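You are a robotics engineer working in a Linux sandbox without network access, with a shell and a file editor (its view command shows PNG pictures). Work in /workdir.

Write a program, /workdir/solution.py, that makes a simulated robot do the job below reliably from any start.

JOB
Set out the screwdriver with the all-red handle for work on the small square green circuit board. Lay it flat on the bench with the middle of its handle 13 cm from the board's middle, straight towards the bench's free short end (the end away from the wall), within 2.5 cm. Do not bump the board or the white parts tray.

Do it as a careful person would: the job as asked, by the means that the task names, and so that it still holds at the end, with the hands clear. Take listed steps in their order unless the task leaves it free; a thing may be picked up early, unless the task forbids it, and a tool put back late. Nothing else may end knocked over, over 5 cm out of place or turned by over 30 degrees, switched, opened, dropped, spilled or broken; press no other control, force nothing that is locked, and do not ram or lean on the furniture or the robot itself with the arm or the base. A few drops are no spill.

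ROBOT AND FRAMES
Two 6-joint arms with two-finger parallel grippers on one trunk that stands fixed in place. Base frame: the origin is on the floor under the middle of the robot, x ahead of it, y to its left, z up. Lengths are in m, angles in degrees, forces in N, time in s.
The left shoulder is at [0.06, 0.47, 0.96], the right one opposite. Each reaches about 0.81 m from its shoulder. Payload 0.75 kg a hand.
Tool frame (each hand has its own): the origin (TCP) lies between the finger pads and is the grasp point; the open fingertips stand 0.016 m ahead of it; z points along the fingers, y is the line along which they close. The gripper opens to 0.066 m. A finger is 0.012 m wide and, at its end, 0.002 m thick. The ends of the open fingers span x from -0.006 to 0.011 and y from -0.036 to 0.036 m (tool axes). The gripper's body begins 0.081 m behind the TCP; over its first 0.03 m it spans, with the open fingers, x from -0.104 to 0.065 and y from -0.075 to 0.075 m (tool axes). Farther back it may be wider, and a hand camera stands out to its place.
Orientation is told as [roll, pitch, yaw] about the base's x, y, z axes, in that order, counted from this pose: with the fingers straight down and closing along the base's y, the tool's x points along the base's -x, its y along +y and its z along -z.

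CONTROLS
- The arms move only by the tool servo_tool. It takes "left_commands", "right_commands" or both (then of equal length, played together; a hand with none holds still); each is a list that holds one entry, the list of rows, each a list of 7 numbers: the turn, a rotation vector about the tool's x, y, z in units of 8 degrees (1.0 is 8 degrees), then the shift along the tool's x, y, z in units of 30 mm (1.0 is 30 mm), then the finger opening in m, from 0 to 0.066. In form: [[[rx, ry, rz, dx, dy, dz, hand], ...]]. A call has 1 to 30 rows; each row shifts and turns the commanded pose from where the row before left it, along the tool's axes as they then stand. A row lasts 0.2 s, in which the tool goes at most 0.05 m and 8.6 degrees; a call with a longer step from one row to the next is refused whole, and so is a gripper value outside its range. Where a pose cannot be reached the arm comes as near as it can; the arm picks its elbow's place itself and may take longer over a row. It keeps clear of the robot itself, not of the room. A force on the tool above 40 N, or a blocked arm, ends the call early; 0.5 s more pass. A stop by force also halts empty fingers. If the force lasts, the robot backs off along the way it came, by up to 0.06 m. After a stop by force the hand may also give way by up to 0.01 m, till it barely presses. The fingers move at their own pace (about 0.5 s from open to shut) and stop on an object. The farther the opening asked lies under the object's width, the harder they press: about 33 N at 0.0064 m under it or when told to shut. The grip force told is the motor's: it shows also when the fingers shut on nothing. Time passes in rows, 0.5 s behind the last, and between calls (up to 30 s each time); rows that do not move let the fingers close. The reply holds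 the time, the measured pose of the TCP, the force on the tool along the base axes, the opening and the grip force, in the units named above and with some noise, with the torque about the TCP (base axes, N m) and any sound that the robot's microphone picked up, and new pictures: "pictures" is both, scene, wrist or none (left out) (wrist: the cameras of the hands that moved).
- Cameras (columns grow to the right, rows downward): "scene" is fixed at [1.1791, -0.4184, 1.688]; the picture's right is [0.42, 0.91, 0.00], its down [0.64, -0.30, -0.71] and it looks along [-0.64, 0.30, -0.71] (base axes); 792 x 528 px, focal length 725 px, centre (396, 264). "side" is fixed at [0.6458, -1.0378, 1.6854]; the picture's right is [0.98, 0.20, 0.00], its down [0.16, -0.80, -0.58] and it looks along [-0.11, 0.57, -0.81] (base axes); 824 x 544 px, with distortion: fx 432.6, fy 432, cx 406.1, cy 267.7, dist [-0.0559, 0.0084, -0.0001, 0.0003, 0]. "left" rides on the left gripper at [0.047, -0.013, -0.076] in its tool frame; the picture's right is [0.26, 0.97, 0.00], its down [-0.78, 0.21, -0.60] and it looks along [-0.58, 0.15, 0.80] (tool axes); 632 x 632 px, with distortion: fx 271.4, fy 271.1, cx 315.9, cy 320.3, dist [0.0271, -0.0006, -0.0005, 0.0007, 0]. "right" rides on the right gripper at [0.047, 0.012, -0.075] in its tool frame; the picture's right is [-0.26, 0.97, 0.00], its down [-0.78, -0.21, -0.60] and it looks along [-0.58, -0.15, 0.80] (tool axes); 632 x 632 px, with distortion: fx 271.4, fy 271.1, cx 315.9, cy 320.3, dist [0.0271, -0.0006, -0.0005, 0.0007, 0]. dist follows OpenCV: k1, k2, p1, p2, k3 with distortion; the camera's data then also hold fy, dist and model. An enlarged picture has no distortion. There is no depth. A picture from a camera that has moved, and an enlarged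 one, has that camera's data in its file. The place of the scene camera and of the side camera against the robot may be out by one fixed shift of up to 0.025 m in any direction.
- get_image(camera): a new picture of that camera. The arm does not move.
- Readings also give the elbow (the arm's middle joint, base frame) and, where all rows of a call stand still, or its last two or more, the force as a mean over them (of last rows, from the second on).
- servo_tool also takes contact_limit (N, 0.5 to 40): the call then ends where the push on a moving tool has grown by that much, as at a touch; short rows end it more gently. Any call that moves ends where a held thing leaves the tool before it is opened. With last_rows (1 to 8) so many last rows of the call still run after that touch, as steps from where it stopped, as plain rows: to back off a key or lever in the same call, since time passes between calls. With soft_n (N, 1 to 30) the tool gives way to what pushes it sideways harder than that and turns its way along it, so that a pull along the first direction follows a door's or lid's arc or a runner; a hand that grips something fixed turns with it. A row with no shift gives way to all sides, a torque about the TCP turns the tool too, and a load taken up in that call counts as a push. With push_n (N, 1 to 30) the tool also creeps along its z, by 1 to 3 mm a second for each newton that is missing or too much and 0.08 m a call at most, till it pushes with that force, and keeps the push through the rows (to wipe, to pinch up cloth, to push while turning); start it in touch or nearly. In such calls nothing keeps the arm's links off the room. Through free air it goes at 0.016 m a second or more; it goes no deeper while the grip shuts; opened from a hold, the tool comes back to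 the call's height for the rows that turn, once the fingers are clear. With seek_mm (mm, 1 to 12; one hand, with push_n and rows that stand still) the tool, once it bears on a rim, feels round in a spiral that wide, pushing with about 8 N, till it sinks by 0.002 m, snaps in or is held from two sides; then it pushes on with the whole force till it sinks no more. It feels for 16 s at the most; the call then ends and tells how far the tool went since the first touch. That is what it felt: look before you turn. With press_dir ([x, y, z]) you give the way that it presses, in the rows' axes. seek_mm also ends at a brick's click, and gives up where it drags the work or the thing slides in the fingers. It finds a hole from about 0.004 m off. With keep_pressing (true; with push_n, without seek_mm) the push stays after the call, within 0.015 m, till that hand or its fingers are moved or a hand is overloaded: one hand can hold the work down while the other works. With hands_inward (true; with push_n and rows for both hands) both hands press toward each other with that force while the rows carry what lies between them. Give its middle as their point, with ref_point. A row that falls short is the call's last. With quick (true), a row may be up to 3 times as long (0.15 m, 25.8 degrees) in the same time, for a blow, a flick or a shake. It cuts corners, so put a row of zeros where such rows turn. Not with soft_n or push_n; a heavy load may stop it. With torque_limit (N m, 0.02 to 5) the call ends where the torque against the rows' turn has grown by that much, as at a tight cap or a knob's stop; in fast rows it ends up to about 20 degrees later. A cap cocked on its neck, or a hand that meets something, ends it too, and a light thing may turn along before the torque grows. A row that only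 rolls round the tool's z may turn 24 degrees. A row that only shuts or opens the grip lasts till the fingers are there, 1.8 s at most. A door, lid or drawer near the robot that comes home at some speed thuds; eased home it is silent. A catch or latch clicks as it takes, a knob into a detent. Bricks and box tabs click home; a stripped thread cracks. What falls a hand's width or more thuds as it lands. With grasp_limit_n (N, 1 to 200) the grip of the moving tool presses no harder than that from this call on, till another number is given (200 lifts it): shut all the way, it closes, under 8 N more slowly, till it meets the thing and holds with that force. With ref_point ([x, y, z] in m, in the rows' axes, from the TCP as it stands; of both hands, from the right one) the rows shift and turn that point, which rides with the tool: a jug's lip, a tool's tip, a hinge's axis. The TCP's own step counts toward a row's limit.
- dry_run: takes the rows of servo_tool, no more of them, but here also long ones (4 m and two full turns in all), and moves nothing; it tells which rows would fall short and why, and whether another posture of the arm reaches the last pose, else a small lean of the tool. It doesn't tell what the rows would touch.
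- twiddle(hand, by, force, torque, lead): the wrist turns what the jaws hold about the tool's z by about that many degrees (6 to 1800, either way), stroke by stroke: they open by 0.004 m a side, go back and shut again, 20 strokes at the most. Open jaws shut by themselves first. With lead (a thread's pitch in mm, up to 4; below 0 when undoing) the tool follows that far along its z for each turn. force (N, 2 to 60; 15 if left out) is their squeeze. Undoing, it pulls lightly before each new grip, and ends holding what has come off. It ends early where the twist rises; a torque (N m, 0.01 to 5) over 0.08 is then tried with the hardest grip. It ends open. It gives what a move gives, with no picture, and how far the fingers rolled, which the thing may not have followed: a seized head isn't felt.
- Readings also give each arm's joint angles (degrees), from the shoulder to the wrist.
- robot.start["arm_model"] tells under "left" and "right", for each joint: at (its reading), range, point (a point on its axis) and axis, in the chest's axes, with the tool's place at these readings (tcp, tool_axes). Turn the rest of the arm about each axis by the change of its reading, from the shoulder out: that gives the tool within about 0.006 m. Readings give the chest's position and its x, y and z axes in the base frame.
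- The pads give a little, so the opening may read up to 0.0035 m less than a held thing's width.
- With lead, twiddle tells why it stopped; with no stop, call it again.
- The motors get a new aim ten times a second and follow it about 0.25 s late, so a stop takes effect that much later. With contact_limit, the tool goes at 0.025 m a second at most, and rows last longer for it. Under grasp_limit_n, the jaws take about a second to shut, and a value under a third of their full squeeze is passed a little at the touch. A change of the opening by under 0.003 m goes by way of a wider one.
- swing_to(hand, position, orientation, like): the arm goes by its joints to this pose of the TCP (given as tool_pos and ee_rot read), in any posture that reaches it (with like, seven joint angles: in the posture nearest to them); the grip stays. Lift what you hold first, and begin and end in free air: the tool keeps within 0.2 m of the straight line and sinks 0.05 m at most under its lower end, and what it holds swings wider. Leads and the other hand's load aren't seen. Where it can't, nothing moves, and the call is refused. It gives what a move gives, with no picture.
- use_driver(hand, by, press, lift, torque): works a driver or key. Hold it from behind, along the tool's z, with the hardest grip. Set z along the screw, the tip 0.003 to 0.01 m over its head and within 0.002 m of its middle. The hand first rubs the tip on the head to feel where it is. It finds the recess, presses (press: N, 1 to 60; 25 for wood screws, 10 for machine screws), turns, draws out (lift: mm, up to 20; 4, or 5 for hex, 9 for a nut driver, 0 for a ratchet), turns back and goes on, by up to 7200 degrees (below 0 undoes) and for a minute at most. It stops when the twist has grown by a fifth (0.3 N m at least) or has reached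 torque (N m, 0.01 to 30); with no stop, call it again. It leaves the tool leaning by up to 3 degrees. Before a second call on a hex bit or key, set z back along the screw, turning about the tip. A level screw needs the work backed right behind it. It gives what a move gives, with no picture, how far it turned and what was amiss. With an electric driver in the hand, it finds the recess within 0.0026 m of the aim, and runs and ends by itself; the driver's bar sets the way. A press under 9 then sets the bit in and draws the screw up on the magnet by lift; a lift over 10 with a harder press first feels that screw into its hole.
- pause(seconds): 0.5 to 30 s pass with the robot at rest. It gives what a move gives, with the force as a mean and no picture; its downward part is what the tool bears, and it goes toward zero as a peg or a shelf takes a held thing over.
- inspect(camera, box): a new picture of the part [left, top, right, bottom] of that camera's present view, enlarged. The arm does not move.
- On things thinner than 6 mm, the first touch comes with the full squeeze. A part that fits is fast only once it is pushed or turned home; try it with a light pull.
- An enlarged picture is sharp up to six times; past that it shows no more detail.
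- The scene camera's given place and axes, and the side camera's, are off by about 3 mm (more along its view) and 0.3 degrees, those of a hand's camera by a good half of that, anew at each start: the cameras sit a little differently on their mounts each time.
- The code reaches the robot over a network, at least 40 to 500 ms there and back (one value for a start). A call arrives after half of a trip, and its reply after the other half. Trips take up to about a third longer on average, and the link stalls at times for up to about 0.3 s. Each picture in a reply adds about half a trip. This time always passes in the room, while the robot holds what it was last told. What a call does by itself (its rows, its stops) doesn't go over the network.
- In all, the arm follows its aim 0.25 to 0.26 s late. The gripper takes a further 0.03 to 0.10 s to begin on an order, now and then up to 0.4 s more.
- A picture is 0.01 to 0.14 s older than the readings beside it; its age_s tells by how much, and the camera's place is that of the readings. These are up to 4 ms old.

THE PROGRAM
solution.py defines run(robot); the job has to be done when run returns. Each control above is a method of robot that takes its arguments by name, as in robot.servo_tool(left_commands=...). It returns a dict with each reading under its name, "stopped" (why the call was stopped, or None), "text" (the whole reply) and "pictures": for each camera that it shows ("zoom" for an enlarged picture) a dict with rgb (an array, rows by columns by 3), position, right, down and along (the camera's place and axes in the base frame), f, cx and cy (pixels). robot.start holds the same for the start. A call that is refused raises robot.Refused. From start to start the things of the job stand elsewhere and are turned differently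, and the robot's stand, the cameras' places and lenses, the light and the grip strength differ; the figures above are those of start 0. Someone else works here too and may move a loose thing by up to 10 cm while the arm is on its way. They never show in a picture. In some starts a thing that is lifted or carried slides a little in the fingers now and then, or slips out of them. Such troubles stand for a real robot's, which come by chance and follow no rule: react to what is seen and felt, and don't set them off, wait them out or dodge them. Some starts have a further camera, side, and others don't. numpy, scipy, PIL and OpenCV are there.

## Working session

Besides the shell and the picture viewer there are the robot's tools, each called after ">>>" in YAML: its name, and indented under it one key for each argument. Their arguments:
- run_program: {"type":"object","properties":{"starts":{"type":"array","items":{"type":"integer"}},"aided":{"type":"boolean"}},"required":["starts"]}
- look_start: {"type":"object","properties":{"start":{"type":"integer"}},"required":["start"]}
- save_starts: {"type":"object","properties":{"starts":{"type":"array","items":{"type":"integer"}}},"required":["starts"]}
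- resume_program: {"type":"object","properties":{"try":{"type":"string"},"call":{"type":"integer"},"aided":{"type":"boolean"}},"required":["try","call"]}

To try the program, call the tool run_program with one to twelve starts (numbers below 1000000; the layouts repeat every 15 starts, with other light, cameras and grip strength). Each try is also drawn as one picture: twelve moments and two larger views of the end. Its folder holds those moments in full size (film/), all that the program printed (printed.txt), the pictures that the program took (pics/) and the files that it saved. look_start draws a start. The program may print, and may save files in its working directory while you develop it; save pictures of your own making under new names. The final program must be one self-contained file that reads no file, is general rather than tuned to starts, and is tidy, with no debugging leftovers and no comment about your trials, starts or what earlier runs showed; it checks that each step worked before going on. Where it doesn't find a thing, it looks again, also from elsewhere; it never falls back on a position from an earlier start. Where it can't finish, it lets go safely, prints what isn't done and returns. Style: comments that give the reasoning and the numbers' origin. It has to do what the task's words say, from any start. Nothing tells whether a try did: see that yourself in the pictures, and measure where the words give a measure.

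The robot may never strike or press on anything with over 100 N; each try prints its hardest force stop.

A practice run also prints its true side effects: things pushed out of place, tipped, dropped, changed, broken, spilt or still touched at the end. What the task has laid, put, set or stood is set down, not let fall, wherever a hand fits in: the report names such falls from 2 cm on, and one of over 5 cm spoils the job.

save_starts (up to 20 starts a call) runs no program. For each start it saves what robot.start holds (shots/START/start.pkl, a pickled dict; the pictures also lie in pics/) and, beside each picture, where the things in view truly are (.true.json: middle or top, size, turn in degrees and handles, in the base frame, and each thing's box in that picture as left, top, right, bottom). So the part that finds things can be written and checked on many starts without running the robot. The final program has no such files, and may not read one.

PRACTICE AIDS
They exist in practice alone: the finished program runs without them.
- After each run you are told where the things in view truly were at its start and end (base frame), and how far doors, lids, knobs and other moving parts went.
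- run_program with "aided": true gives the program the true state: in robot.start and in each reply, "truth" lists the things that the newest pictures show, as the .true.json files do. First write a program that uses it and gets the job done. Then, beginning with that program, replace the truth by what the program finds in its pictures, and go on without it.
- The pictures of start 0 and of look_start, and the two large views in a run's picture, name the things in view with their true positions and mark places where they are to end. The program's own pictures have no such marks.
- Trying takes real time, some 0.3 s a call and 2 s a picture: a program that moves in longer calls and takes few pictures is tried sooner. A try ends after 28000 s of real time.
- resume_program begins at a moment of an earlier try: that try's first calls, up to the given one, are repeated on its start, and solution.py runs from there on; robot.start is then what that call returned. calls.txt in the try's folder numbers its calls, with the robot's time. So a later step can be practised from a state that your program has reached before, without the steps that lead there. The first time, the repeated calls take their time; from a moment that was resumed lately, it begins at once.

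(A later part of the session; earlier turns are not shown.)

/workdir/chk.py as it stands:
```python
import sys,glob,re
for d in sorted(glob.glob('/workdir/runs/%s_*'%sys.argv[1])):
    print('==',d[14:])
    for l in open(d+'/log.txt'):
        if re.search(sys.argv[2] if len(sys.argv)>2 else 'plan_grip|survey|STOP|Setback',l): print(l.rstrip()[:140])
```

>>> run_program:
  starts: [166,181,196,167,169,173,174,175,177,178]
  aided: true

```text
start 166: the program ran to its end; ended at 202 s after 116 calls; force stops 0; side effects: none; picture: runs/016_start166/film.png
truly, at the start (base frame, m): red screwdriver middle [0.644, -0.146, 0.792], turned -180.0 degrees; bare bench edge top [0.425, -0.43, 0.78], turned 90.0 degrees; power board middle [0.385, -0.178, 0.784], turned 90.0 degrees; white parts tray middle [0.715, -0.082, 0.797], turned -81.0 degrees; orange left-turning propeller middle [0.626, -0.25, 0.783], turned -171.0 degrees; orange right-turning propeller middle [0.611, -0.392, 0.783], turned -134.0 degrees; capacitor middle [0.621, -0.501, 0.79], turned -170.0 degrees; green left-turning propeller middle [0.715, -0.341, 0.783], turned 152.0 degrees; spare battery connector middle [0.663, -0.503, 0.784], turned 131.0 degrees; beeper switch middle [0.818, -0.214, 0.854], turned to -16.0 degrees (shut -16.0, open 16.0); purple battery plug middle [0.689, -0.501, 0.784], turned 96.0 degrees; transmitter model wheel middle [0.828, -0.271, 0.847], turned to -0.0 degrees (shut 0.0, open 360.0); arm switch middle [0.825, -0.329, 0.854], turned to -16.0 degrees (shut -16.0, open 16.0); purple standoff middle [0.705, -0.504, 0.783], turned 90.0 degrees
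truly, at the end (base frame, m): red screwdriver middle [0.357, -0.032, 0.792], turned 137.0 degrees; bare bench edge top [0.425, -0.43, 0.78], turned 90.0 degrees; power board middle [0.385, -0.178, 0.784], turned 90.0 degrees; white parts tray middle [0.715, -0.082, 0.797], turned -81.0 degrees
truly, parts that move: beeper switch turns from -16 (shut) to 16 (open) degrees: -16 at the start, -16 to -16 on the way, -16 at the end; transmitter model wheel turns from 0 (shut) to 360 (open) degrees: -0 at the start, -0 to -0 on the way, -0 at the end; arm switch turns from -16 (shut) to 16 (open) degrees: -16 at the start, -16 to -16 on the way, -16 at the end; pitch stick turns from 0 (shut) to 24 (open) degrees: -0.1 at the start, -0.1 to -0.1 on the way, -0.1 at the end; roll stick turns from 0 (shut) to 22 (open) degrees: -0 at the start, -0 to -0 on the way, -0 at the end; transmitter select key slides from 0 (shut) to 1 (open) mm: -0 at the start, -0 to -0 on the way, -0 at the end; transmitter back key slides from 0 (shut) to 1 (open) mm: -0 at the start, -0 to -0 on the way, -0 at the end; transmitter cal key slides from 0 (shut) to 1 (open) mm: -0 at the start, -0 to -0 on the way, -0 at the end
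mode None
Setback: the screwdriver is no longer in front of the fingers.
Setback: stopped in row 12 (right hand): the held thing left the tool; the commanded pose is now the measured 
Setback: stopped in row 16 (right hand): the held thing left the tool; the commanded pose is now the measured 
Done: the handle's middle lies 5 mm from the goal.

start 181: the program ran to its end; ended at 85 s after 41 calls; force stops 0; side effects: none; picture: runs/016_start181/film.png
truly, at the start (base frame, m): red screwdriver middle [0.643, -0.146, 0.792], turned -180.0 degrees; bare bench edge top [0.425, -0.43, 0.78], turned 90.0 degrees; power board middle [0.385, -0.178, 0.784], turned 90.0 degrees; white parts tray middle [0.715, -0.082, 0.797], turned -81.0 degrees; orange left-turning propeller middle [0.626, -0.25, 0.783], turned -171.0 degrees; orange right-turning propeller middle [0.611, -0.392, 0.783], turned -134.0 degrees; capacitor middle [0.621, -0.501, 0.79], turned -170.0 degrees
truly, at the end (base frame, m): red screwdriver middle [0.356, -0.034, 0.792], turned 149.0 degrees; bare bench edge top [0.425, -0.43, 0.78], turned 90.0 degrees; power board middle [0.385, -0.178, 0.784], turned 90.0 degrees; white parts tray middle [0.715, -0.082, 0.797], turned -81.0 degrees
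truly, parts that move: beeper switch turns from -16 (shut) to 16 (open) degrees: -16 at the start, -16 to -16 on the way, -16 at the end; transmitter model wheel turns from 0 (shut) to 360 (open) degrees: -0 at the start, -0 to -0 on the way, -0 at the end; pitch stick turns from 0 (shut) to 24 (open) degrees: -0.1 at the start, -0.1 to -0.1 on the way, -0.1 at the end; roll stick turns from 0 (shut) to 22 (open) degrees: -0 at the start, -0 to -0 on the way, -0 at the end; transmitter select key slides from 0 (shut) to 1 (open) mm: -0 at the start, -0 to -0 on the way, -0 at the end; transmitter back key slides from 0 (shut) to 1 (open) mm: -0 at the start, -0 to -0 on the way, -0 at the end
mode None
Done: the handle's middle lies 2 mm from the goal.

start 196: the program ran to its end; ended at 78 s after 41 calls; force stops 0; side effects: none; picture: runs/016_start196/film.png
truly, at the start (base frame, m): red screwdriver middle [0.643, -0.146, 0.792], turned -180.0 degrees; bare bench edge top [0.425, -0.43, 0.78], turned 90.0 degrees; power board middle [0.385, -0.178, 0.784], turned 90.0 degrees; white parts tray middle [0.715, -0.082, 0.797], turned -81.0 degrees
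truly, at the end (base frame, m): red screwdriver middle [0.357, -0.063, 0.792], turned -150.0 degrees; bare bench edge top [0.425, -0.43, 0.78], turned 90.0 degrees; power board middle [0.385, -0.178, 0.784], turned 90.0 degrees; white parts tray middle [0.715, -0.082, 0.797], turned -81.0 degrees
truly, parts that move: beeper switch turns from -16 (shut) to 16 (open) degrees: -16 at the start, -16 to -16 on the way, -16 at the end; transmitter model wheel turns from 0 (shut) to 360 (open) degrees: -0 at the start, -0 to -0 on the way, -0 at the end; pitch stick turns from 0 (shut) to 24 (open) degrees: -0.1 at the start, -0.1 to -0.1 on the way, -0.1 at the end; roll stick turns from 0 (shut) to 22 (open) degrees: -0 at the start, -0 to -0 on the way, -0 at the end; transmitter select key slides from 0 (shut) to 1 (open) mm: -0 at the start, -0 to -0 on the way, -0 at the end; arm switch turns from -16 (shut) to 16 (open) degrees: -16 at the start, -16 to -16 on the way, -16 at the end; transmitter back key slides from 0 (shut) to 1 (open) mm: -0 at the start, -0 to -0 on the way, -0 at the end
mode None
Done: the handle's middle lies 2 mm from the goal.

start 167: the program ran to its end; ended at 80 s after 40 calls; force stops 0; side effects: none; picture: runs/016_start167/film.png
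truly, at the start (base frame, m): red screwdriver middle [0.638, 0.11, 0.792], turned -180.0 degrees; bare bench edge top [0.475, -0.28, 0.78], turned 90.0 degrees; power board middle [0.466, -0.226, 0.784], turned 90.0 degrees; white parts tray middle [0.78, 0.019, 0.797], turned 6.0 degrees
truly, at the end (base frame, m): red screwdriver middle [0.44, -0.081, 0.792], turned 150.0 degrees; bare bench edge top [0.475, -0.28, 0.78], turned 90.0 degrees; power board middle [0.466, -0.226, 0.784], turned 90.0 degrees; white parts tray middle [0.78, 0.019, 0.797], turned 6.0 degrees
truly, parts that move: transmitter model wheel turns from 0 (shut) to 360 (open) degrees: -0 at the start, -0 to -0 on the way, -0 at the end; transmitter select key slides from 0 (shut) to 1 (open) mm: -0 at the start, -0 to -0 on the way, -0 at the end
mode None
Done: the handle's middle lies 1 mm from the goal.

start 169: the program ran to its end; ended at 66 s after 39 calls; force stops 0; side effects: none; picture: runs/016_start169/film.png
truly, at the start (base frame, m): red screwdriver middle [0.567, 0.099, 0.792], turned -180.0 degrees; bare bench edge top [0.425, -0.33, 0.78], turned 90.0 degrees; power board middle [0.422, -0.111, 0.784], turned 90.0 degrees; white parts tray middle [0.669, -0.016, 0.797], turned 105.0 degrees; orange left-turning propeller middle [0.626, -0.15, 0.783], turned -171.0 degrees; orange right-turning propeller middle [0.611, -0.292, 0.783], turned -134.0 degrees
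truly, at the end (base frame, m): red screwdriver middle [0.389, 0.018, 0.792], turned 177.0 degrees; bare bench edge top [0.425, -0.33, 0.78], turned 90.0 degrees; power board middle [0.422, -0.111, 0.784], turned 90.0 degrees; white parts tray middle [0.669, -0.016, 0.797], turned 105.0 degrees
truly, parts that move: beeper switch turns from -16 (shut) to 16 (open) degrees: -16 at the start, -16 to -16 on the way, -16 at the end
mode None
Done: the handle's middle lies 2 mm from the goal.

start 173: the program ran to its end; ended at 74 s after 42 calls; force stops 0; side effects: none; picture: runs/016_start173/film.png
truly, at the start (base frame, m): red screwdriver middle [0.61, 0.074, 0.792], turned -180.0 degrees; bare bench edge top [0.475, -0.33, 0.78], turned 90.0 degrees; power board middle [0.489, -0.124, 0.784], turned 90.0 degrees; white parts tray middle [0.786, -0.001, 0.797], turned 180.0 degrees; orange left-turning propeller middle [0.676, -0.15, 0.783], turned -171.0 degrees; orange right-turning propeller middle [0.661, -0.292, 0.783], turned -134.0 degrees
truly, at the end (base frame, m): red screwdriver middle [0.458, 0.005, 0.792], turned -179.0 degrees; bare bench edge top [0.475, -0.33, 0.78], turned 90.0 degrees; power board middle [0.489, -0.124, 0.784], turned 90.0 degrees; white parts tray middle [0.786, -0.001, 0.797], turned 180.0 degrees
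truly, parts that move: beeper switch turns from -16 (shut) to 16 (open) degrees: -16 at the start, -16 to -16 on the way, -16 at the end; transmitter model wheel turns from 0 (shut) to 360 (open) degrees: -0 at the start, -0 to -0 on the way, -0 at the end; pitch stick turns from 0 (shut) to 24 (open) degrees: -0.1 at the start, -0.1 to -0.1 on the way, -0.1 at the end; roll stick turns from 0 (shut) to 22 (open) degrees: -0 at the start, -0 to -0 on the way, -0 at the end; transmitter select key slides from 0 (shut) to 1 (open) mm: -0 at the start, -0 to -0 on the way, -0 at the end
mode None
Done: the handle's middle lies 1 mm from the goal.

start 174: the program ran to its end; ended at 69 s after 38 calls; force stops 0; side effects: none; picture: runs/016_start174/film.png
truly, at the start (base frame, m): red screwdriver middle [0.581, -0.039, 0.792], turned -180.0 degrees; bare bench edge top [0.425, -0.38, 0.78], turned 90.0 degrees; power board middle [0.431, -0.098, 0.784], turned 90.0 degrees; white parts tray middle [0.694, 0.038, 0.797], turned 174.0 degrees; orange left-turning propeller middle [0.626, -0.2, 0.783], turned -171.0 degrees; orange right-turning propeller middle [0.611, -0.342, 0.783], turned -134.0 degrees; capacitor middle [0.621, -0.451, 0.79], turned -170.0 degrees; green left-turning propeller middle [0.715, -0.292, 0.783], turned 152.0 degrees; spare battery connector middle [0.663, -0.453, 0.784], turned 131.0 degrees
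truly, at the end (base frame, m): red screwdriver middle [0.4, 0.035, 0.792], turned 177.0 degrees; bare bench edge top [0.425, -0.38, 0.78], turned 90.0 degrees; power board middle [0.431, -0.098, 0.784], turned 90.0 degrees; white parts tray middle [0.694, 0.038, 0.797], turned 174.0 degrees
truly, parts that move: beeper switch turns from -16 (shut) to 16 (open) degrees: -16 at the start, -16 to -16 on the way, -16 at the end; transmitter model wheel turns from 0 (shut) to 360 (open) degrees: -0 at the start, -0 to -0 on the way, -0 at the end; pitch stick turns from 0 (shut) to 24 (open) degrees: -0.1 at the start, -0.1 to -0.1 on the way, -0.1 at the end; roll stick turns from 0 (shut) to 22 (open) degrees: -0 at the start, -0 to -0 on the way, -0 at the end; transmitter select key slides from 0 (shut) to 1 (open) mm: -0 at the start, -0 to -0 on the way, -0 at the end; arm switch turns from -16 (shut) to 16 (open) degrees: -16 at the start, -16 to -16 on the way, -16 at the end
mode None
Done: the handle's middle lies 1 mm from the goal.

start 175: the program ran to its end; ended at 171 s after 92 calls; force stops 0; side effects: none; picture: runs/016_start175/film.png
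truly, at the start (base frame, m): red screwdriver middle [0.639, 0.111, 0.792], turned -180.0 degrees; bare bench edge top [0.425, -0.23, 0.78], turned 90.0 degrees; power board middle [0.398, -0.176, 0.784], turned 90.0 degrees; white parts tray middle [0.776, 0.074, 0.797], turned 92.0 degrees; orange right-turning propeller middle [0.611, -0.192, 0.783], turned -134.0 degrees; orange left-turning propeller middle [0.626, -0.05, 0.783], turned -171.0 degrees; capacitor middle [0.621, -0.301, 0.79], turned -170.0 degrees
truly, at the end (base frame, m): red screwdriver middle [0.372, -0.034, 0.792], turned 154.0 degrees; bare bench edge top [0.425, -0.23, 0.78], turned 90.0 degrees; power board middle [0.398, -0.176, 0.784], turned 90.0 degrees; white parts tray middle [0.776, 0.074, 0.797], turned 92.0 degrees
truly, parts that move: beeper switch turns from -16 (shut) to 16 (open) degrees: -16 at the start, -16 to -16 on the way, -16 at the end; pitch stick turns from 0 (shut) to 24 (open) degrees: -0.1 at the start, -0.1 to -0.1 on the way, -0.1 at the end; transmitter model wheel turns from 0 (shut) to 360 (open) degrees: -0 at the start, -0 to -0 on the way, -0 at the end; roll stick turns from 0 (shut) to 22 (open) degrees: -0 at the start, -0 to -0 on the way, -0 at the end; transmitter select key slides from 0 (shut) to 1 (open) mm: -0 at the start, -0 to -0 on the way, -0 at the end; arm switch turns from -16 (shut) to 16 (open) degrees: -16 at the start, -16 to -16 on the way, -16 at the end; transmitter back key slides from 0 (shut) to 1 (open) mm: -0 at the start, -0 to -0 on the way, -0 at the end
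mode None
Setback: stopped in row 14 (left hand): the held thing left the tool; the commanded pose is now the measured o
Setback: stopped in row 8 (left hand): the held thing left the tool; the commanded pose is now the measured on
Done: the handle's middle lies 2 mm from the goal.

start 177: the program ran to its end; ended at 115 s after 56 calls; force stops 0; side effects: none; picture: runs/016_start177/film.png
truly, at the start (base frame, m): red screwdriver middle [0.646, 0.157, 0.792], turned -180.0 degrees; bare bench edge top [0.425, -0.13, 0.78], turned 90.0 degrees; power board middle [0.421, -0.052, 0.784], turned 90.0 degrees; white parts tray middle [0.719, 0.297, 0.797], turned -162.0 degrees; orange right-turning propeller middle [0.611, -0.092, 0.783], turned -134.0 degrees; orange left-turning propeller middle [0.626, 0.05, 0.783], turned -171.0 degrees; capacitor middle [0.621, -0.201, 0.79], turned -170.0 degrees; spare battery connector middle [0.663, -0.203, 0.784], turned 131.0 degrees
truly, at the end (base frame, m): red screwdriver middle [0.393, 0.088, 0.792], turned 173.0 degrees; bare bench edge top [0.425, -0.13, 0.78], turned 90.0 degrees; power board middle [0.421, -0.052, 0.784], turned 90.0 degrees; white parts tray middle [0.719, 0.297, 0.797], turned -162.0 degrees
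truly, parts that move: beeper switch turns from -16 (shut) to 16 (open) degrees: -16 at the start, -16 to -16 on the way, -16 at the end; transmitter model wheel turns from 0 (shut) to 360 (open) degrees: -0 at the start, -0 to -0 on the way, -0 at the end; pitch stick turns from 0 (shut) to 24 (open) degrees: -0.1 at the start, -0.1 to -0.1 on the way, -0.1 at the end; roll stick turns from 0 (shut) to 22 (open) degrees: -0 at the start, -0 to -0 on the way, -0 at the end; transmitter select key slides from 0 (shut) to 1 (open) mm: -0 at the start, -0 to -0 on the way, -0 at the end; transmitter back key slides from 0 (shut) to 1 (open) mm: -0 at the start, -0 to -0 on the way, -0 at the end; arm switch turns from -16 (shut) to 16 (open) degrees: -16 at the start, -16 to -16 on the way, -16 at the end; transmitter cal key slides from 0 (shut) to 1 (open) mm: -0 at the start, -0 to -0 on the way, -0 at the end
mode None
Setback: the screwdriver is no longer in front of the fingers.
Done: the handle's middle lies 7 mm from the goal.

start 178: the program ran to its end; ended at 74 s after 40 calls; force stops 0; side effects: none; picture: runs/016_start178/film.png
truly, at the start (base frame, m): red screwdriver middle [0.583, 0.055, 0.792], turned -180.0 degrees; bare bench edge top [0.475, -0.38, 0.78], turned 90.0 degrees; power board middle [0.5, -0.157, 0.784], turned 90.0 degrees; white parts tray middle [0.732, -0.041, 0.797], turned 83.0 degrees
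truly, at the end (base frame, m): red screwdriver middle [0.469, -0.021, 0.792], turned 172.0 degrees; bare bench edge top [0.475, -0.38, 0.78], turned 90.0 degrees; power board middle [0.5, -0.157, 0.784], turned 90.0 degrees; white parts tray middle [0.732, -0.041, 0.797], turned 83.0 degrees
truly, parts that move: beeper switch turns from -16 (shut) to 16 (open) degrees: -16 at the start, -16 to -16 on the way, -16 at the end; transmitter model wheel turns from 0 (shut) to 360 (open) degrees: -0 at the start, -0 to -0 on the way, -0 at the end; pitch stick turns from 0 (shut) to 24 (open) degrees: -0.1 at the start, -0.1 to -0.1 on the way, -0.1 at the end; roll stick turns from 0 (shut) to 22 (open) degrees: -0 at the start, -0 to -0 on the way, -0 at the end
mode None
Done: the handle's middle lies 3 mm from the goal.
```

```bash
cd /workdir && python3 chk.py 016 'plan_grip|handle s' | cut -c1-118 | awk '/== 016_start(166|175|177|181|196)/{p=1} /== 016_start(167|169|173|174|178)/{p=0} p'; grep -h "move err" runs/016_*/log.txt | sed -E 's/.* F ([0-9]+) .*/\1/' | sort -n | tail -8 | tr '\n' ' '; grep -h "move err" runs/016_*/log.txt | sed -E 's/.* w ([0-9.]+) .*/\1/' | awk '$1<0.03' | sort -n | uniq -c | tr '\n' ' '; grep -h SOUND runs/016_*/log.txt | head -3
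```

```text
== 016_start166
   7 handle scene 0.96 [ 653.7 -145.9  794.4] yaw 0.0 tilt -0.2 true [ 673.5 -146.   792. ] -180.0 0 (4.5s)
   7 plan_grip right Grip(way=1, pitch=20, roll=0, along=-0.07, skew=0) st 0.560 (1.7s)
  40 handle scene 0.99 [ 719.7 -179.6  794.3] yaw 8.4 tilt -0.2 true [ 739.2 -179.9  792. ] -172.0 0 (3.2s)
  40 plan_grip right Grip(way=1, pitch=48, roll=8, along=-0.012, skew=0) st 0.579 (2.4s)
  84 handle scene 0.93 [ 656.8 -190.1  794.5] yaw 1.9 tilt -0.2 true [ 676.5 -189.   793. ] -178.0 1 (4.7s)
  84 plan_grip right Grip(way=1, pitch=40, roll=0, along=-0.004, skew=0) st 0.556 (1.1s)
 135 handle scene 0.98 [ 553.7 -150.3  794.4] yaw -25.5 tilt -0.2 true [ 573.7 -149.5  792. ] 155.0 60 (4.7s)
 135 plan_grip right Grip(way=1, pitch=30, roll=0, along=-0.004, skew=0) st 0.556 (0.7s)
 198 handle scene 0.98 [356.  -51.8 794.5] yaw -42.6 tilt -0.2 true [378.6 -52.1 792. ] 137.0 60 (3.7s)
== 016_start175
   7 handle scene 0.93 [665.2 124.8 792.4] yaw -0.2 tilt -0.1 true [668.5 111.  792. ] -180.0 0 (3.5s)
   7 plan_grip left Grip(way=1, pitch=44, roll=-8, along=-0.004, skew=0) st 0.564 (0.5s)
  52 handle scene 0.94 [593.8  70.9 793.5] yaw -9.1 tilt -0.2 true [597.1  58.4 792. ] 171.0 60 (4.5s)
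  52 plan_grip left Grip(way=1, pitch=44, roll=0, along=-0.004, skew=0) st 0.556 (0.9s)
  99 handle scene 0.92 [588.3  72.  793.1] yaw -26.1 tilt -0.2 true [592.5  59.1 792. ] 154.0 0 (4.4s)
  99 plan_grip left Grip(way=1, pitch=35, roll=0, along=-0.004, skew=0) st 0.556 (0.7s)
 166 handle scene 0.98 [393.9 -34.2 792.9] yaw -26.3 tilt -0.2 true [398.5 -46.9 792. ] 154.0 0 (4.2s)
== 016_start177
   7 handle scene 1.00 [663.3 171.4 800.7] yaw -0.1 tilt -0.2 true [675.5 157.  792. ] -180.0 0 (4.3s)
   7 plan_grip left Grip(way=1, pitch=40, roll=0, along=-0.004, skew=0) st 0.557 (0.7s)
  40 handle scene 1.00 [720.3 168.  801.2] yaw 0.1 tilt -0.2 true [732.5 154.  792. ] -180.0 0 (2.7s)
  40 plan_grip left Grip(way=1, pitch=44, roll=0, along=-0.07, skew=-10) st 0.557 (0.4s)
 110 handle scene 1.00 [408.5  99.4 800.7] yaw -7.0 tilt -0.3 true [422.3  84.4 792. ] 173.0 0 (4.5s)
== 016_start181
   6 handle scene 1.00 [ 686.8 -133.4  797.6] yaw -0.2 tilt -0.1 true [ 672.5 -146.   792. ] -180.0 0 (4.6s)
   6 plan_grip right Grip(way=1, pitch=35, roll=0, along=-0.07, skew=0) st 0.556 (1.6s)
  80 handle scene 0.85 [393.3 -35.9 797.2] yaw -30.9 tilt -0.2 true [381.3 -49.2 792. ] 149.0 0 (4.6s)
== 016_start196
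   7 handle scene 1.00 [ 663.  -129.9  799.5] yaw 0.1 tilt -0.2 true [ 672.5 -146.   792. ] -180.0 0 (4.1s)
   7 plan_grip right Grip(way=1, pitch=35, roll=0, along=-0.07, skew=-10) st 0.553 (0.6s)
  73 handle scene 1.00 [371.  -30.1 799.2] yaw 30.5 tilt -0.1 true [382.5 -48.2 792. ] -150.0 0 (4.5s)
27 27 28 28 28 30 30 30       9 0.0026       7 0.0027      11 0.0028       1 0.0030       4 0.0218       1 0.0244       4 0.0245       4 0.0247      11 0.0248       2 0.0250      13 0.0251       3 0.0252       8 0.0253      11 0.0254 
```

```bash
cd /workdir; cat build.sh; ls; wc -l src/*.py; python -m pyflakes lib.py 2>&1 | head
```

```text
#!/bin/bash
cd /workdir
cat src/a_head.py src/b_vision.py > vis.py
cat src/a_head.py src/b_vision.py src/c_arm.py src/d_plan.py src/e_job.py > lib.py
if [ "$1" = final ]; then cp lib.py solution.py; else cat lib.py src/z_debug.py > solution.py; fi
python3 -m py_compile solution.py
__pycache__
bd.py
build.sh
chk.py
exp1.py
fr.py
kin.py
lay.py
lib.py
lib_old.py
mont.py
pics
prof.py
px.pkl
rp.py
runs
shots
solution.py
src
src_v1
src_v2
start0
summ.py
t1.py
t10.py
t11.py
t12.py
t2.py
t3.py
t4.py
t5.py
t6.py
t7.py
t8.py
t9.py
v1.py
vis.py
   59 src/a_head.py
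  480 src/b_vision.py
  201 src/c_arm.py
  210 src/d_plan.py
  302 src/e_job.py
   57 src/x_exp.py
  108 src/z_debug.py
 1417 total
python3.13: No module named pyflakes
```

```bash
cd /workdir; cat src/a_head.py src/b_vision.py
```

```text
"""Lay the red screwdriver on the bench, 13 cm from the green board towards the free end.

The fixed cameras tell where the things lie relative to each other; their unknown shift
drops out of such differences. The hand's camera tells where the handle lies relative to
the fingers, whatever the joint readings say. The job is a loop: look, move the
screwdriver, look again, until it is measured to lie at the goal.
Lengths are in m and angles in degrees unless a name says otherwise.
"""
from contextlib import suppress
from dataclasses import dataclass, replace
from functools import cached_property, partial
from itertools import product

import cv2
import numpy as np
from scipy import ndimage
from scipy.optimize import least_squares, minimize
from scipy.spatial.transform import Rotation

# ---- The job ----
GOAL_DISTANCE = 0.13
GOAL_TOLERANCE = 0.025

# ---- The things, measured in enlarged pictures ----
BENCH_Z = 0.78  # first guess only: the handle's apparent size corrects it for each camera
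# The handle is a body of revolution: (place on its axis from its middle, radius), from
# the collar, where the shaft comes out, to the butt.
HANDLE_PROFILE = np.array([(-40, 4.0), (-37.5, 9.2), (-32, 10.3), (-20, 9.0), (-4, 11.4),
                           (0, 11.7), (30, 11.7), (36, 10.5), (40, 7.3)]) / 1000
HANDLE_RADIUS = 0.0117
SHAFT_TIP = -0.099  # on the same axis
BOARD_SIDE = 0.05
BOARD_TOP = 0.007
TRAY_SIZE = (0.09, 0.056)
TRAY_TOP = 0.034

UP = np.array([0.0, 0.0, 1.0])


def unit(v):
    return v / np.linalg.norm(v, axis=-1, keepdims=True)


def heading(degrees):
    return np.array([np.cos(np.radians(degrees)), np.sin(np.radians(degrees)), 0.0])


def yaw_of(v):
    return np.degrees(np.arctan2(v[1], v[0]))


def turn(axis, degrees):
    return Rotation.from_rotvec(np.radians(degrees) * np.asarray(axis, float)).as_matrix()


def flat_distance(a, b):
    return np.linalg.norm((a - b)[..., :2], axis=-1)


# ======================================== Seeing ========================================

def grid(half, step, yaw=0.0):
    """The coordinates of a square grid's points, along and across the direction yaw."""
    offsets = np.arange(-round(half / step), round(half / step) + 1) * step
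    x, y = np.meshgrid(offsets, offsets)
    c, s, _ = heading(yaw)
    return x * c + y * s, y * c - x * s


class View:
    """A picture with its camera's geometry."""

    def __init__(self, picture):
        self.rgb = np.asarray(picture["rgb"], np.float32)
        self.size = np.array(self.rgb.shape[1::-1])
        self.position = np.asarray(picture["position"], float)
        self.axes = np.array([picture[k] for k in ("right", "down", "along")], float)
        self.f = np.array([picture["f"], picture.get("fy", picture["f"])])
        # The given centre counts from the first pixel's corner, arrays from its middle.
        self.centre = np.array([picture["cx"], picture["cy"]]) - 0.5
        self.dist = np.asarray(picture.get("dist", np.zeros(5)), float)
        self._blurred = {0.0: self.rgb}

    def _distort(self, xy):
        k1, k2, p1, p2, k3 = self.dist
        x, y = xy[..., 0], xy[..., 1]
        r2 = np.minimum(x * x + y * y, 4.0)  # the polynomial folds back far outside the picture
        k = 1 + r2 * (k1 + r2 * (k2 + r2 * k3))
        return np.stack([x * k + 2 * p1 * x * y + p2 * (r2 + 2 * x * x),
                         y * k + 2 * p2 * x * y + p1 * (r2 + 2 * y * y)], -1)

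    def project(self, points):
        local = (points - self.position) @ self.axes.T
        xy = np.clip(local[..., :2] / np.maximum(local[..., 2:], 1e-4), -3, 3)
        return self._distort(xy) * self.f + self.centre

    def rays(self, pixels):
        seen = (pixels - self.centre) / self.f
        xy = seen.copy()
        for _ in range(8):
            xy += seen - self._distort(xy)
        return unit(xy @ self.axes[:2] + self.axes[2])

    def on_plane(self, pixels, height):
        rays = self.rays(pixels)
        return self.position + rays * (height - self.position[2]) / np.minimum(rays[..., 2:], -0.01)

    def inside(self, pixels, margin=0):
        return np.all((pixels >= margin) & (pixels <= self.size - 1 - margin), -1)

    def pixel_size(self, point):
        return np.linalg.norm(point - self.position) / self.f[0]

    def colours(self, pixels, blur=0.0):
        """The picture's colours at a two-dimensional array of pixel places."""
        blur = round(blur, 1) if blur > 0.4 else 0.0
        if blur not in self._blurred:
            self._blurred[blur] = cv2.GaussianBlur(self.rgb, (0, 0), blur)
        return cv2.remap(self._blurred[blur], pixels.astype(np.float32), None,
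                         cv2.INTER_LINEAR, borderMode=cv2.BORDER_REPLICATE)

    def top_view(self, centre, half, step):
        """The level plane through centre, seen from above: colours, places, where it shows."""
        x, y = grid(half, step)
        places = centre + np.stack([x, y, 0 * x], -1)
        pixels = self.project(places)
        shown = self.inside(pixels)
        rgb = self.colours(pixels, 0.4 * step / self.pixel_size(centre))
        rgb[~shown] = np.median(rgb[shown], axis=0) if shown.any() else 0
        return rgb, places, shown


def ramp(value, low, high):
    return np.clip((value - low) / (high - low), 0, 1)


def redness(rgb):
    """How much a colour is like the handle's, 0 to 1.

    With growing light the handle goes from dark red through full red to pink, so the R - G
    that sets it off from the reddish bench peaks at middling R. Its G - B stays near a
    sixth of R - G, while that of the orange propellers is about a half.
    """
    r, g, b = np.moveaxis(rgb, -1, 0)
    least = np.interp(r, (50, 128, 160, 192, 224, 250), (12, 58, 60, 46, 22, 14))
    return np.float32(ramp(r - g - least, -12, 12) * ramp(0.25 * (r - g) - (g - b), -20, -8))


@dataclass
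class Handle:
    middle: np.ndarray
    axis: np.ndarray     # from the collar to the butt
    score: float = 0.0   # how well a picture bears it out, 0 to 1

    def at(self, along):
        return self.middle + np.multiply.outer(along, self.axis)

    def across(self):
        side = unit(np.cross(UP, self.axis))
        return side, np.cross(self.axis, side)


def _profile_distances(step=0.00025, reach=0.07):
    """Signed distance to the handle's surface, tabled over (place on the axis, radius)."""
    half = np.vstack([[HANDLE_PROFILE[0, 0], 0], HANDLE_PROFILE, [HANDLE_PROFILE[-1, 0], 0]])
    cells = np.stack(np.meshgrid(np.arange(-reach, reach, step), np.arange(0, reach / 2, step),
                                 indexing="ij"), -1)
    table = np.full(cells.shape[:2], np.inf)
    for a, b in zip(half, half[1:]):
        t = np.clip((cells - a) @ (b - a) / ((b - a) @ (b - a)), 0, 1)
        table = np.minimum(table, np.linalg.norm(cells - a - t[..., None] * (b - a), axis=-1))
    table[cells[..., 1] < np.interp(cells[..., 0], *HANDLE_PROFILE.T, left=0, right=0)] *= -1
    return lambda along, radius: ndimage.map_coordinates(
        table, [(along + reach) / step, radius / step], order=1, mode="nearest")


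handle_distance = _profile_distances()


def ray_misses(origin, rays, handle):
    """By how much each ray misses the handle: zero on its outline, negative inside it."""
    depth = rays @ (handle.middle - origin)
    steps = depth[:, None] + np.linspace(-0.045, 0.045, 91)
    points = origin - handle.middle + rays[:, None] * steps[..., None]
    along = points @ handle.axis
    radius = np.sqrt(np.maximum((points ** 2).sum(-1) - along ** 2, 0))
    return handle_distance(along, radius).min(1)


def handle_outline(view, handle, count=120):
    """Pixels around the handle's silhouette, their outward normals, and pixels within it."""
    side, top = handle.across()
    angles = np.linspace(0, 2 * np.pi, 40, endpoint=False)
    ring = np.outer(np.cos(angles), side) + np.outer(np.sin(angles), top)
    rings = view.project(np.array([handle.at(s) + r * ring for s, r in HANDLE_PROFILE]))
    low = rings.min((0, 1))
    scale = 300 / max(np.ptp(rings, axis=(0, 1)).max(), 1.0)  # drawn large, for sub-pixel places
    mask = np.zeros((304, 304), np.uint8)
    drawn = np.round((rings - low) * scale + 1).astype(np.int32)
    for a, b in zip(drawn, drawn[1:]):
        cv2.fillConvexPoly(mask, cv2.convexHull(np.vstack([a, b])), 1)
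    edge = cv2.findContours(mask, cv2.RETR_EXTERNAL, cv2.CHAIN_APPROX_NONE)[0][0][:, 0]
    tangent = np.roll(edge, -5, 0) - np.roll(edge, 5, 0) + 1e-9
    normals = unit(np.stack([-tangent[:, 1], tangent[:, 0]], -1))
    pick = np.linspace(0, len(edge), count, endpoint=False).astype(int)
    within = np.argwhere(cv2.erode(mask, np.ones((13, 13)))[::6, ::6])[:, ::-1] * 6
    return (edge[pick] - 1) / scale + low, normals[pick], (within - 1) / scale + low


def handle_tones(rgb):
    """Two tones in one of which the handle outdoes whatever is beside it.

    Bleached by a highlight it is brighter in R than the bench; on glare it is redder.
    """
    return np.stack([rgb[..., 0], rgb[..., 0] - rgb[..., 1]], -1)


def outline_edges(view, handle, reach):
    """The best edge within reach of each point of the handle's outline, and its strength."""
    points, normals, _ = handle_outline(view, handle)
    pixel = view.pixel_size(handle.middle)
    span = max(1.2, 0.0006 / pixel)  # half the length over which an edge is taken, px
    step = span / 3
    half = int(max(reach / pixel, 1.5) / step) + 11
    offsets = np.arange(-half, half + 1) * step
    rgb = view.colours(points[:, None] + normals[:, None] * offsets[:, None], span / 2)
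    deeper, inner, outer = rgb[:, :-20], rgb[:, 7:-13], rgb[:, 13:-7]
    # A silhouette is a step; the shading and the highlights on the handle are slopes.
    strength = (np.linalg.norm(inner - outer, axis=-1)
                - 0.7 * np.linalg.norm(deeper - inner, axis=-1))
    strength *= ramp((handle_tones(inner) - handle_tones(outer)).max(-1), 0, 10)
    best = np.argmax(strength[:, 1:-1], 1) + 1
    a, b, c = (strength[np.arange(len(best)), best + k] for k in (-1, 0, 1))
    between = np.clip((a - c) / (2 * np.minimum(a - 2 * b + c, -1e-6)), -1, 1)
    edges = points + normals * (offsets[best + 10] + between * step)[:, None]
    return edges, b * view.inside(edges, 2)


def fit_handle(view, guess, height_sigma, tilt_sigma, reaches=(0.005, 0.003, 0.002, 0.0012)):
    """Move the guess until its silhouette lies on the picture's edges.

    The sigmas tell how far the guess's height and tilt may be trusted.
    """
    side, top = guess.across()

    def moved(x):  # three shifts in mm, then yaw and tilt in degrees
        return Handle(guess.middle + x[:3] / 1000,
                      unit(guess.axis + np.radians(x[3]) * side + np.radians(x[4]) * top))

    sigmas = np.array([50, 50, height_sigma * 1000, 30, tilt_sigma])
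    noise = max(0.0003, 0.4 * view.pixel_size(guess.middle))
    x = np.zeros(5)
    for reach in reaches:
        edges, strength = outline_edges(view, moved(x), reach)
        rays = view.rays(edges[strength > 6])
        if len(rays) < 30:
            return replace(guess, score=0.0)
        scale = max(noise, reach / 4)

        def residuals(x):
            miss = ray_misses(view.position, rays, moved(x)) / scale
            # Cauchy's loss against stray edges; neighbouring edges err alike, hence the 0.5.
            return np.r_[0.5 * np.sign(miss) * np.sqrt(np.log1p(miss ** 2)), x / sigmas]

        def slopes(x):
            here = residuals(x)
            return np.stack([(residuals(x + d) - here) / 0.02 for d in np.eye(5) * 0.02], 1)

        x = least_squares(residuals, x, slopes, max_nfev=12, ftol=1e-4).x
    return scored(view, moved(x), 2.5 * noise)


def track_handle(view, guess, height_sigma, tilt_sigma):
    """The best fit from the guess or, if that is poor, from 7 mm to each side of it.

    The readings' error changes by that much as the arm moves, more than one fit can bridge.
    """
    best = fit_handle(view, guess, height_sigma, tilt_sigma)
    for by in 0.007 * np.vstack([view.axes[:2], -view.axes[:2]]):
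        if best.score < 0.8:
            other = fit_handle(view, replace(guess, middle=guess.middle + by), height_sigma, tilt_sigma)
            best = other if other.score > best.score + 0.05 else best
    return best


def scored(view, handle, tolerance):
    """The handle with its score: the share of its outline that has an edge on it, times the
    share of its inside that is red to white, provided that a sixth of it is plainly red.
    """
    within = handle_outline(view, handle)[2]
    if len(within) == 0:
        return replace(handle, score=0.0)
    edges, strength = outline_edges(view, handle, 0.002)
    miss = np.abs(ray_misses(view.position, view.rays(edges), handle))
    # Against the light, sheen and shade put the edges up to 2 mm inside the true outline.
    outlined = ramp(miss, tolerance + 0.001, tolerance) * ramp(strength, 2, 6)
    rgb = view.colours(within[None])[0]
    r, g, b = rgb.T
    fitting = (r > g - 12) & (g - b < 0.3 * (r - g) + 14) & (r > 0.3 * np.percentile(r, 90))
    return replace(handle, score=outlined.mean() * fitting.mean() * ramp(redness(rgb).mean(), 0.05, 0.16))


def handle_candidates(view, centre, half):
    """Poses within half of centre, at its height, whose silhouettes lie on edges around something red."""
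    step, border = 0.002, 32  # the border, in steps, holds the silhouette at any slant
    rgb, places, _ = view.top_view(centre, half + border * step, step)
    tones = cv2.GaussianBlur(handle_tones(rgb), (0, 0), 0.6)
    gx, gy = (cv2.Sobel(tones, -1, *order) / 8 for order in ((1, 0), (0, 1)))
    falls = []  # for 24 directions: how surely a tone falls that way, give or take a step
    for c, s, _ in map(heading, range(0, 360, 15)):
        fall = (-gx * c - gy * s - np.abs(gy * c - gx * s)).max(-1)
        falls.append(cv2.dilate(np.float32(ramp(fall, 0, 12)), np.ones((3, 3))))
    count = len(rgb) - 2 * border
    best, best_yaw = np.zeros((2, count, count))
    for yaw in range(0, 360, 8):
        outline = handle_outline(view, Handle(centre, heading(yaw)), 40)[0]
        cells = (view.on_plane(outline, centre[2]) - centre)[:, :2] / step
        tangents = np.roll(cells, -1, 0) - np.roll(cells, 1, 0)
        normals = tangents[:, ::-1] * [1, -1]
        normals *= np.sign(np.sum(normals * cells))
        ways = np.round(np.degrees(np.arctan2(normals[:, 1], normals[:, 0])) / 15).astype(int) % 24
        corners = np.clip(np.round(cells).astype(int), -border, border) + border
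        response = sum(falls[way][row:row + count, col:col + count]
                       for way, (col, row) in zip(ways, corners)) / len(ways)
        best_yaw[response > best] = yaw
        best = np.maximum(best, response)
    inner = np.s_[border:-border, border:-border]
    best *= ramp(cv2.GaussianBlur(redness(rgb), (0, 0), 0.012 / step), 0.02, 0.12)[inner]
    return [Handle(places[inner][i], heading(best_yaw[i]), best[i]) for i in peaks(best, 0.3, 15)]


def peaks(response, least, apart):
    """Indices of the local maxima above least, the highest first."""
    found, left = [], response.copy()
    while len(found) < 4 and left.max() > least:
        row, col = np.unravel_index(left.argmax(), left.shape)
        found.append((row, col))
        left[max(row - apart, 0):row + apart + 1, max(col - apart, 0):col + apart + 1] = least
    return found


def shaft_shows(view, handle):
    """How surely a thin rod comes out of the collar, 0 to 1.

    Across a rod the brightness varies alike all along it; the bench's scratches do not.
    """
    along = np.linspace(-0.046, SHAFT_TIP + 0.012, 20)
    across = np.outer(np.linspace(-0.004, 0.004, 17),
                      unit(np.cross(handle.axis, handle.middle - view.position)))
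    alike = 0.0
    for slant in np.radians(np.arange(-3, 3.1, 1)):  # the handle's own direction errs that much
        line = handle.at(along) + np.outer(slant * along, unit(across[-1]))
        pixels = view.project(line[:, None] + across)
        grey = view.colours(pixels).mean(-1)[view.inside(pixels).all(1)]
        if len(grey) >= 10:
            grey -= grey.mean(1, keepdims=True)
            alike = max(alike, grey.mean(0).var() / (grey.var() + 25))  # 25: the pictures' grain
    return ramp(alike, 0.4, 0.65)


def find_handle(view, centre):
    """The screwdriver's handle, lying level at centre's height and within 0.04 of it, or None.

    Its fit scores 0.5 against the light and 0.9 or more otherwise. Other red things, and the
    handle taken the wrong way round, reach 0.7, but have no shaft.
    """
    def merit(handle):
        return handle.score + 0.35 * shaft_shows(view, handle)

    fits = [fit_handle(view, replace(guess, axis=way * guess.axis), 0.001, 0.3)
            for guess in handle_candidates(view, centre, 0.04)[:1] for way in (1, -1)]
    return max((fit for fit in fits if merit(fit) > 0.8), key=merit, default=None)


def spot_handle(view, expected):
    """The handle near its expected place in a hand's picture, or None.

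    The shaft may leave that picture, so the handle is taken the expected way round. The
    readings' height errs by up to 0.012 and their tilt by 4 degrees.
    """
    guesses = [guess for by in (0, -0.012, 0.012)
               for guess in handle_candidates(view, expected.middle + by * UP, 0.06)]
    for guess in sorted(guesses, key=lambda guess: -guess.score)[:3]:
        way = np.copysign(1, guess.axis @ expected.axis)
        handle = track_handle(view, replace(guess, axis=way * guess.axis), 0.012, 4)
        if handle.score > 0.7:
            return handle
    return None


@dataclass
class Box:
    """An upright box on the bench that must not be touched."""
    middle: np.ndarray  # of its foot, on the bench's surface
    yaw: float
    size: tuple
    top: float
    score: float = 0.0

    def gap(self, points):
        """Level distance of points from its footprint."""
        local = np.abs((points - self.middle) @ turn(UP, self.yaw))[..., :2]
        return np.linalg.norm(np.maximum(local - np.divide(self.size, 2), 0), axis=-1)

    def distance(self, points):
        return np.hypot(self.gap(points), np.maximum(points[..., 2] - self.middle[2] - self.top, 0))


def board_pattern(step, yaw=0.0):
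    """G - R over the board and the bench around it: green, but for four pads and a chip.

    Glare bleaches the board but leaves it greener than the bench and than its copper
    pads, so this pattern is matched by correlation, whatever its contrast.
    """
    u, v = np.abs(grid(0.036, step / 3, yaw))
    pads = (np.abs(u - 0.010) < 0.004) & (np.abs(v - 0.017) < 0.005)
    pattern = (np.maximum(u, v) < BOARD_SIDE / 2) - 1.4 * pads - 0.8 * (np.maximum(u, v) < 0.003)
    return cv2.GaussianBlur(np.float32(pattern), (0, 0), 2.0)[::3, ::3]


def board_candidates(view, centre, half, step):
    """Places within half of centre (on the bench) that look like the board, the best first."""
    rgb, places, shown = view.top_view(centre + BOARD_TOP * UP, half, step)
    green = rgb[..., 1] - rgb[..., 0]
    yaws = np.arange(0, 180, 10)
    responses = np.array([cv2.matchTemplate(green, board_pattern(step, yaw), cv2.TM_CCOEFF_NORMED)
                          for yaw in yaws])
    border = (len(green) - responses.shape[1]) // 2
    best = np.pad(responses.max(0), border) * shown
    best_yaw = np.pad(yaws[responses.argmax(0)], border)
    return [Box(places[i] - BOARD_TOP * UP, best_yaw[i], (BOARD_SIDE,) * 2, BOARD_TOP, best[i])
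            for i in peaks(best, 0.4, border)]


def find_board(view, centre, half):
    """The board near centre, or None. Its apparent size gives its distance and so its height."""
    step = 0.001
    guesses = board_candidates(view, centre, half, step)
    if not guesses:
        return None
    guess = guesses[0]
    pattern = unit((board_pattern(step) - board_pattern(step).mean()).ravel())
    plate = np.stack([*grid(0.036, step), np.full(board_pattern(step).shape, BOARD_TOP)], -1)
    blur = 0.4 * step / view.pixel_size(centre)

    def placed(x):  # two shifts in mm, a turn in degrees, and the distance in per cent
        middle = guess.middle + [x[0] / 1000, x[1] / 1000, 0]
        return replace(guess, middle=middle + (middle - view.position) * x[3] / 100,
                       yaw=guess.yaw + x[2])

    def mismatch(x):
        board = placed(x)
        rgb = view.colours(view.project(board.middle + plate @ turn(UP, board.yaw).T), blur)
        green = (rgb[..., 1] - rgb[..., 0]).ravel()
        return -pattern @ unit(green - green.mean() + 1e-9) + 1e-4 * x[3] ** 2

    best = minimize(mismatch, np.zeros(4), method="Nelder-Mead", options={
        "initial_simplex": np.vstack([np.zeros(4), np.diag([1, 1, 3, 2])]), "xatol": 0.03})
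    return replace(placed(best.x), score=-best.fun) if -best.fun > 0.72 else None


def tray_candidates(view, centre, half, step):
    """Places where all four sides of the tray's rim show as pale, straight edges."""
    rgb, places, shown = view.top_view(centre + TRAY_TOP * UP, half, step)
    grey = cv2.GaussianBlur(rgb.min(-1), (0, 0), 0.7)
    gx, gy = (cv2.Sobel(grey, -1, *order) / 8 for order in ((1, 0), (0, 1)))
    pale = ramp(cv2.dilate(grey, np.ones((3, 3))), 70, 120) * shown
    best, best_yaw = np.zeros_like(grey), np.zeros_like(grey)
    for yaw in range(0, 180, 5):
        sides = []
        for angle, (length, width) in ((yaw, TRAY_SIZE), (yaw + 90, TRAY_SIZE[::-1])):
            c, s, _ = heading(angle)
            edge = ramp(np.abs(gy * c - gx * s) - 2 * np.abs(gx * c + gy * s), 0, 6)
            edge = np.float32(cv2.dilate(edge, np.ones((3, 3))) * pale)
            along, across = grid(0.056, step, angle)
            for offset in (width / 2 - 0.001, 0.001 - width / 2):  # the wall is 2 mm thick
                line = (np.abs(along) < length / 2 - 0.004) * ramp(np.abs(across - offset), step, 0)
                sides.append(cv2.filter2D(edge, -1, np.float32(line / line.sum())))
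        response = (np.min(sides, 0) + np.mean(sides, 0)) / 2
        best_yaw[response > best] = yaw
        best = np.maximum(best, response)
    return [Box(places[i] - TRAY_TOP * UP, best_yaw[i], TRAY_SIZE, TRAY_TOP, best[i])
            for i in peaks(best, 0.4, round(0.03 / step))]


def straight_edges(view, height):
    """Both ends of the picture's straight edges of 3 cm or more, taken to lie at that height."""
    grey = np.uint8(np.clip(view.rgb.mean(-1), 0, 255))
    found = cv2.createLineSegmentDetector().detect(grey)[0]
    ends = view.on_plane(np.zeros((0, 2, 2)) if found is None else found.reshape(-1, 2, 2), height)
    ends = ends[flat_distance(ends, view.position).max(1) < 4 * (view.position[2] - height)]
    return ends[flat_distance(ends[:, 0], ends[:, 1]) > 0.03]


def find_near_edge(view, point):
    """The bench's long edge at the robot, as a point on it and the way inward, or None.

    It is the first long straight line on the way from a point on the bench to the robot:
    0.6 m or more of it show, while the arms' outlines run straight for 0.4 m at most.
    """
    ends = straight_edges(view, point[2])
    ends = ends[np.abs(unit(ends[:, 1] - ends[:, 0])[:, 0]) < 0.5]  # the robot faces that edge
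    lines = []
    for seed in ends[flat_distance(ends[:, 0], ends[:, 1]) > 0.08]:
        pieces = seed[None]
        for _ in range(3):  # fit a line, gather the pieces that lie on it, and fit again
            points = np.vstack([np.linspace(a, b, int(flat_distance(a, b) / 0.01)) for a, b in pieces])
            middle = points.mean(0)
            inward = np.r_[np.linalg.svd((points - middle)[:, :2], False)[2][1], 0]
            inward *= np.sign(inward[0])
            pieces = np.vstack([[seed], ends[np.abs((ends - middle) @ inward).max(1) < 0.005]])
        length = len(np.unique(np.round(points[:, 1] / 0.02))) * 0.02
        depth = (point - middle) @ inward
        if length > 0.5 and 0.015 < depth < 0.45:
            lines.append((depth, length, point - depth * inward, inward))
    nearest = [line for line in lines if line[0] < min(line[0] for line in lines) + 0.02]
    return max(nearest, key=lambda line: line[1])[2:] if nearest else None


def open_end_length(view, edge, inward, way):
    """The length of the straight edges across the bench beyond which, along way, floor shows.

    The floor is yellower than the bench by 0.1 to 0.2 in log(G / B), the wall by 0.04 at most.
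    """
    ends = straight_edges(view, edge[2])
    depth = (ends - edge).mean(1) @ inward
    ends = ends[(np.abs(unit(ends[:, 1] - ends[:, 0]) @ way) < 0.15) & (depth > 0) & (depth < 0.5)
                & ((ends - edge).mean(1) @ way > GOAL_DISTANCE)]
    length = 0.0
    for a, b in ends:
        pixels = view.project(np.linspace(a, b, 9)[:, None] + np.outer([-0.06, -0.03, 0.03, 0.06], way))
        rgb = view.colours(pixels, 2.0) + 15
        yellow = np.log(rgb[..., 1] / rgb[..., 2])
        floor = yellow[:, 2:].min(1) > yellow[:, :2].max(1) + 0.06
        floor &= (rgb[:, 2:, 0] > 0.9 * rgb[:, 2:, 1]).all(1) & view.inside(pixels).all(1)
        length += flat_distance(a, b) * floor.mean()
    return length
```

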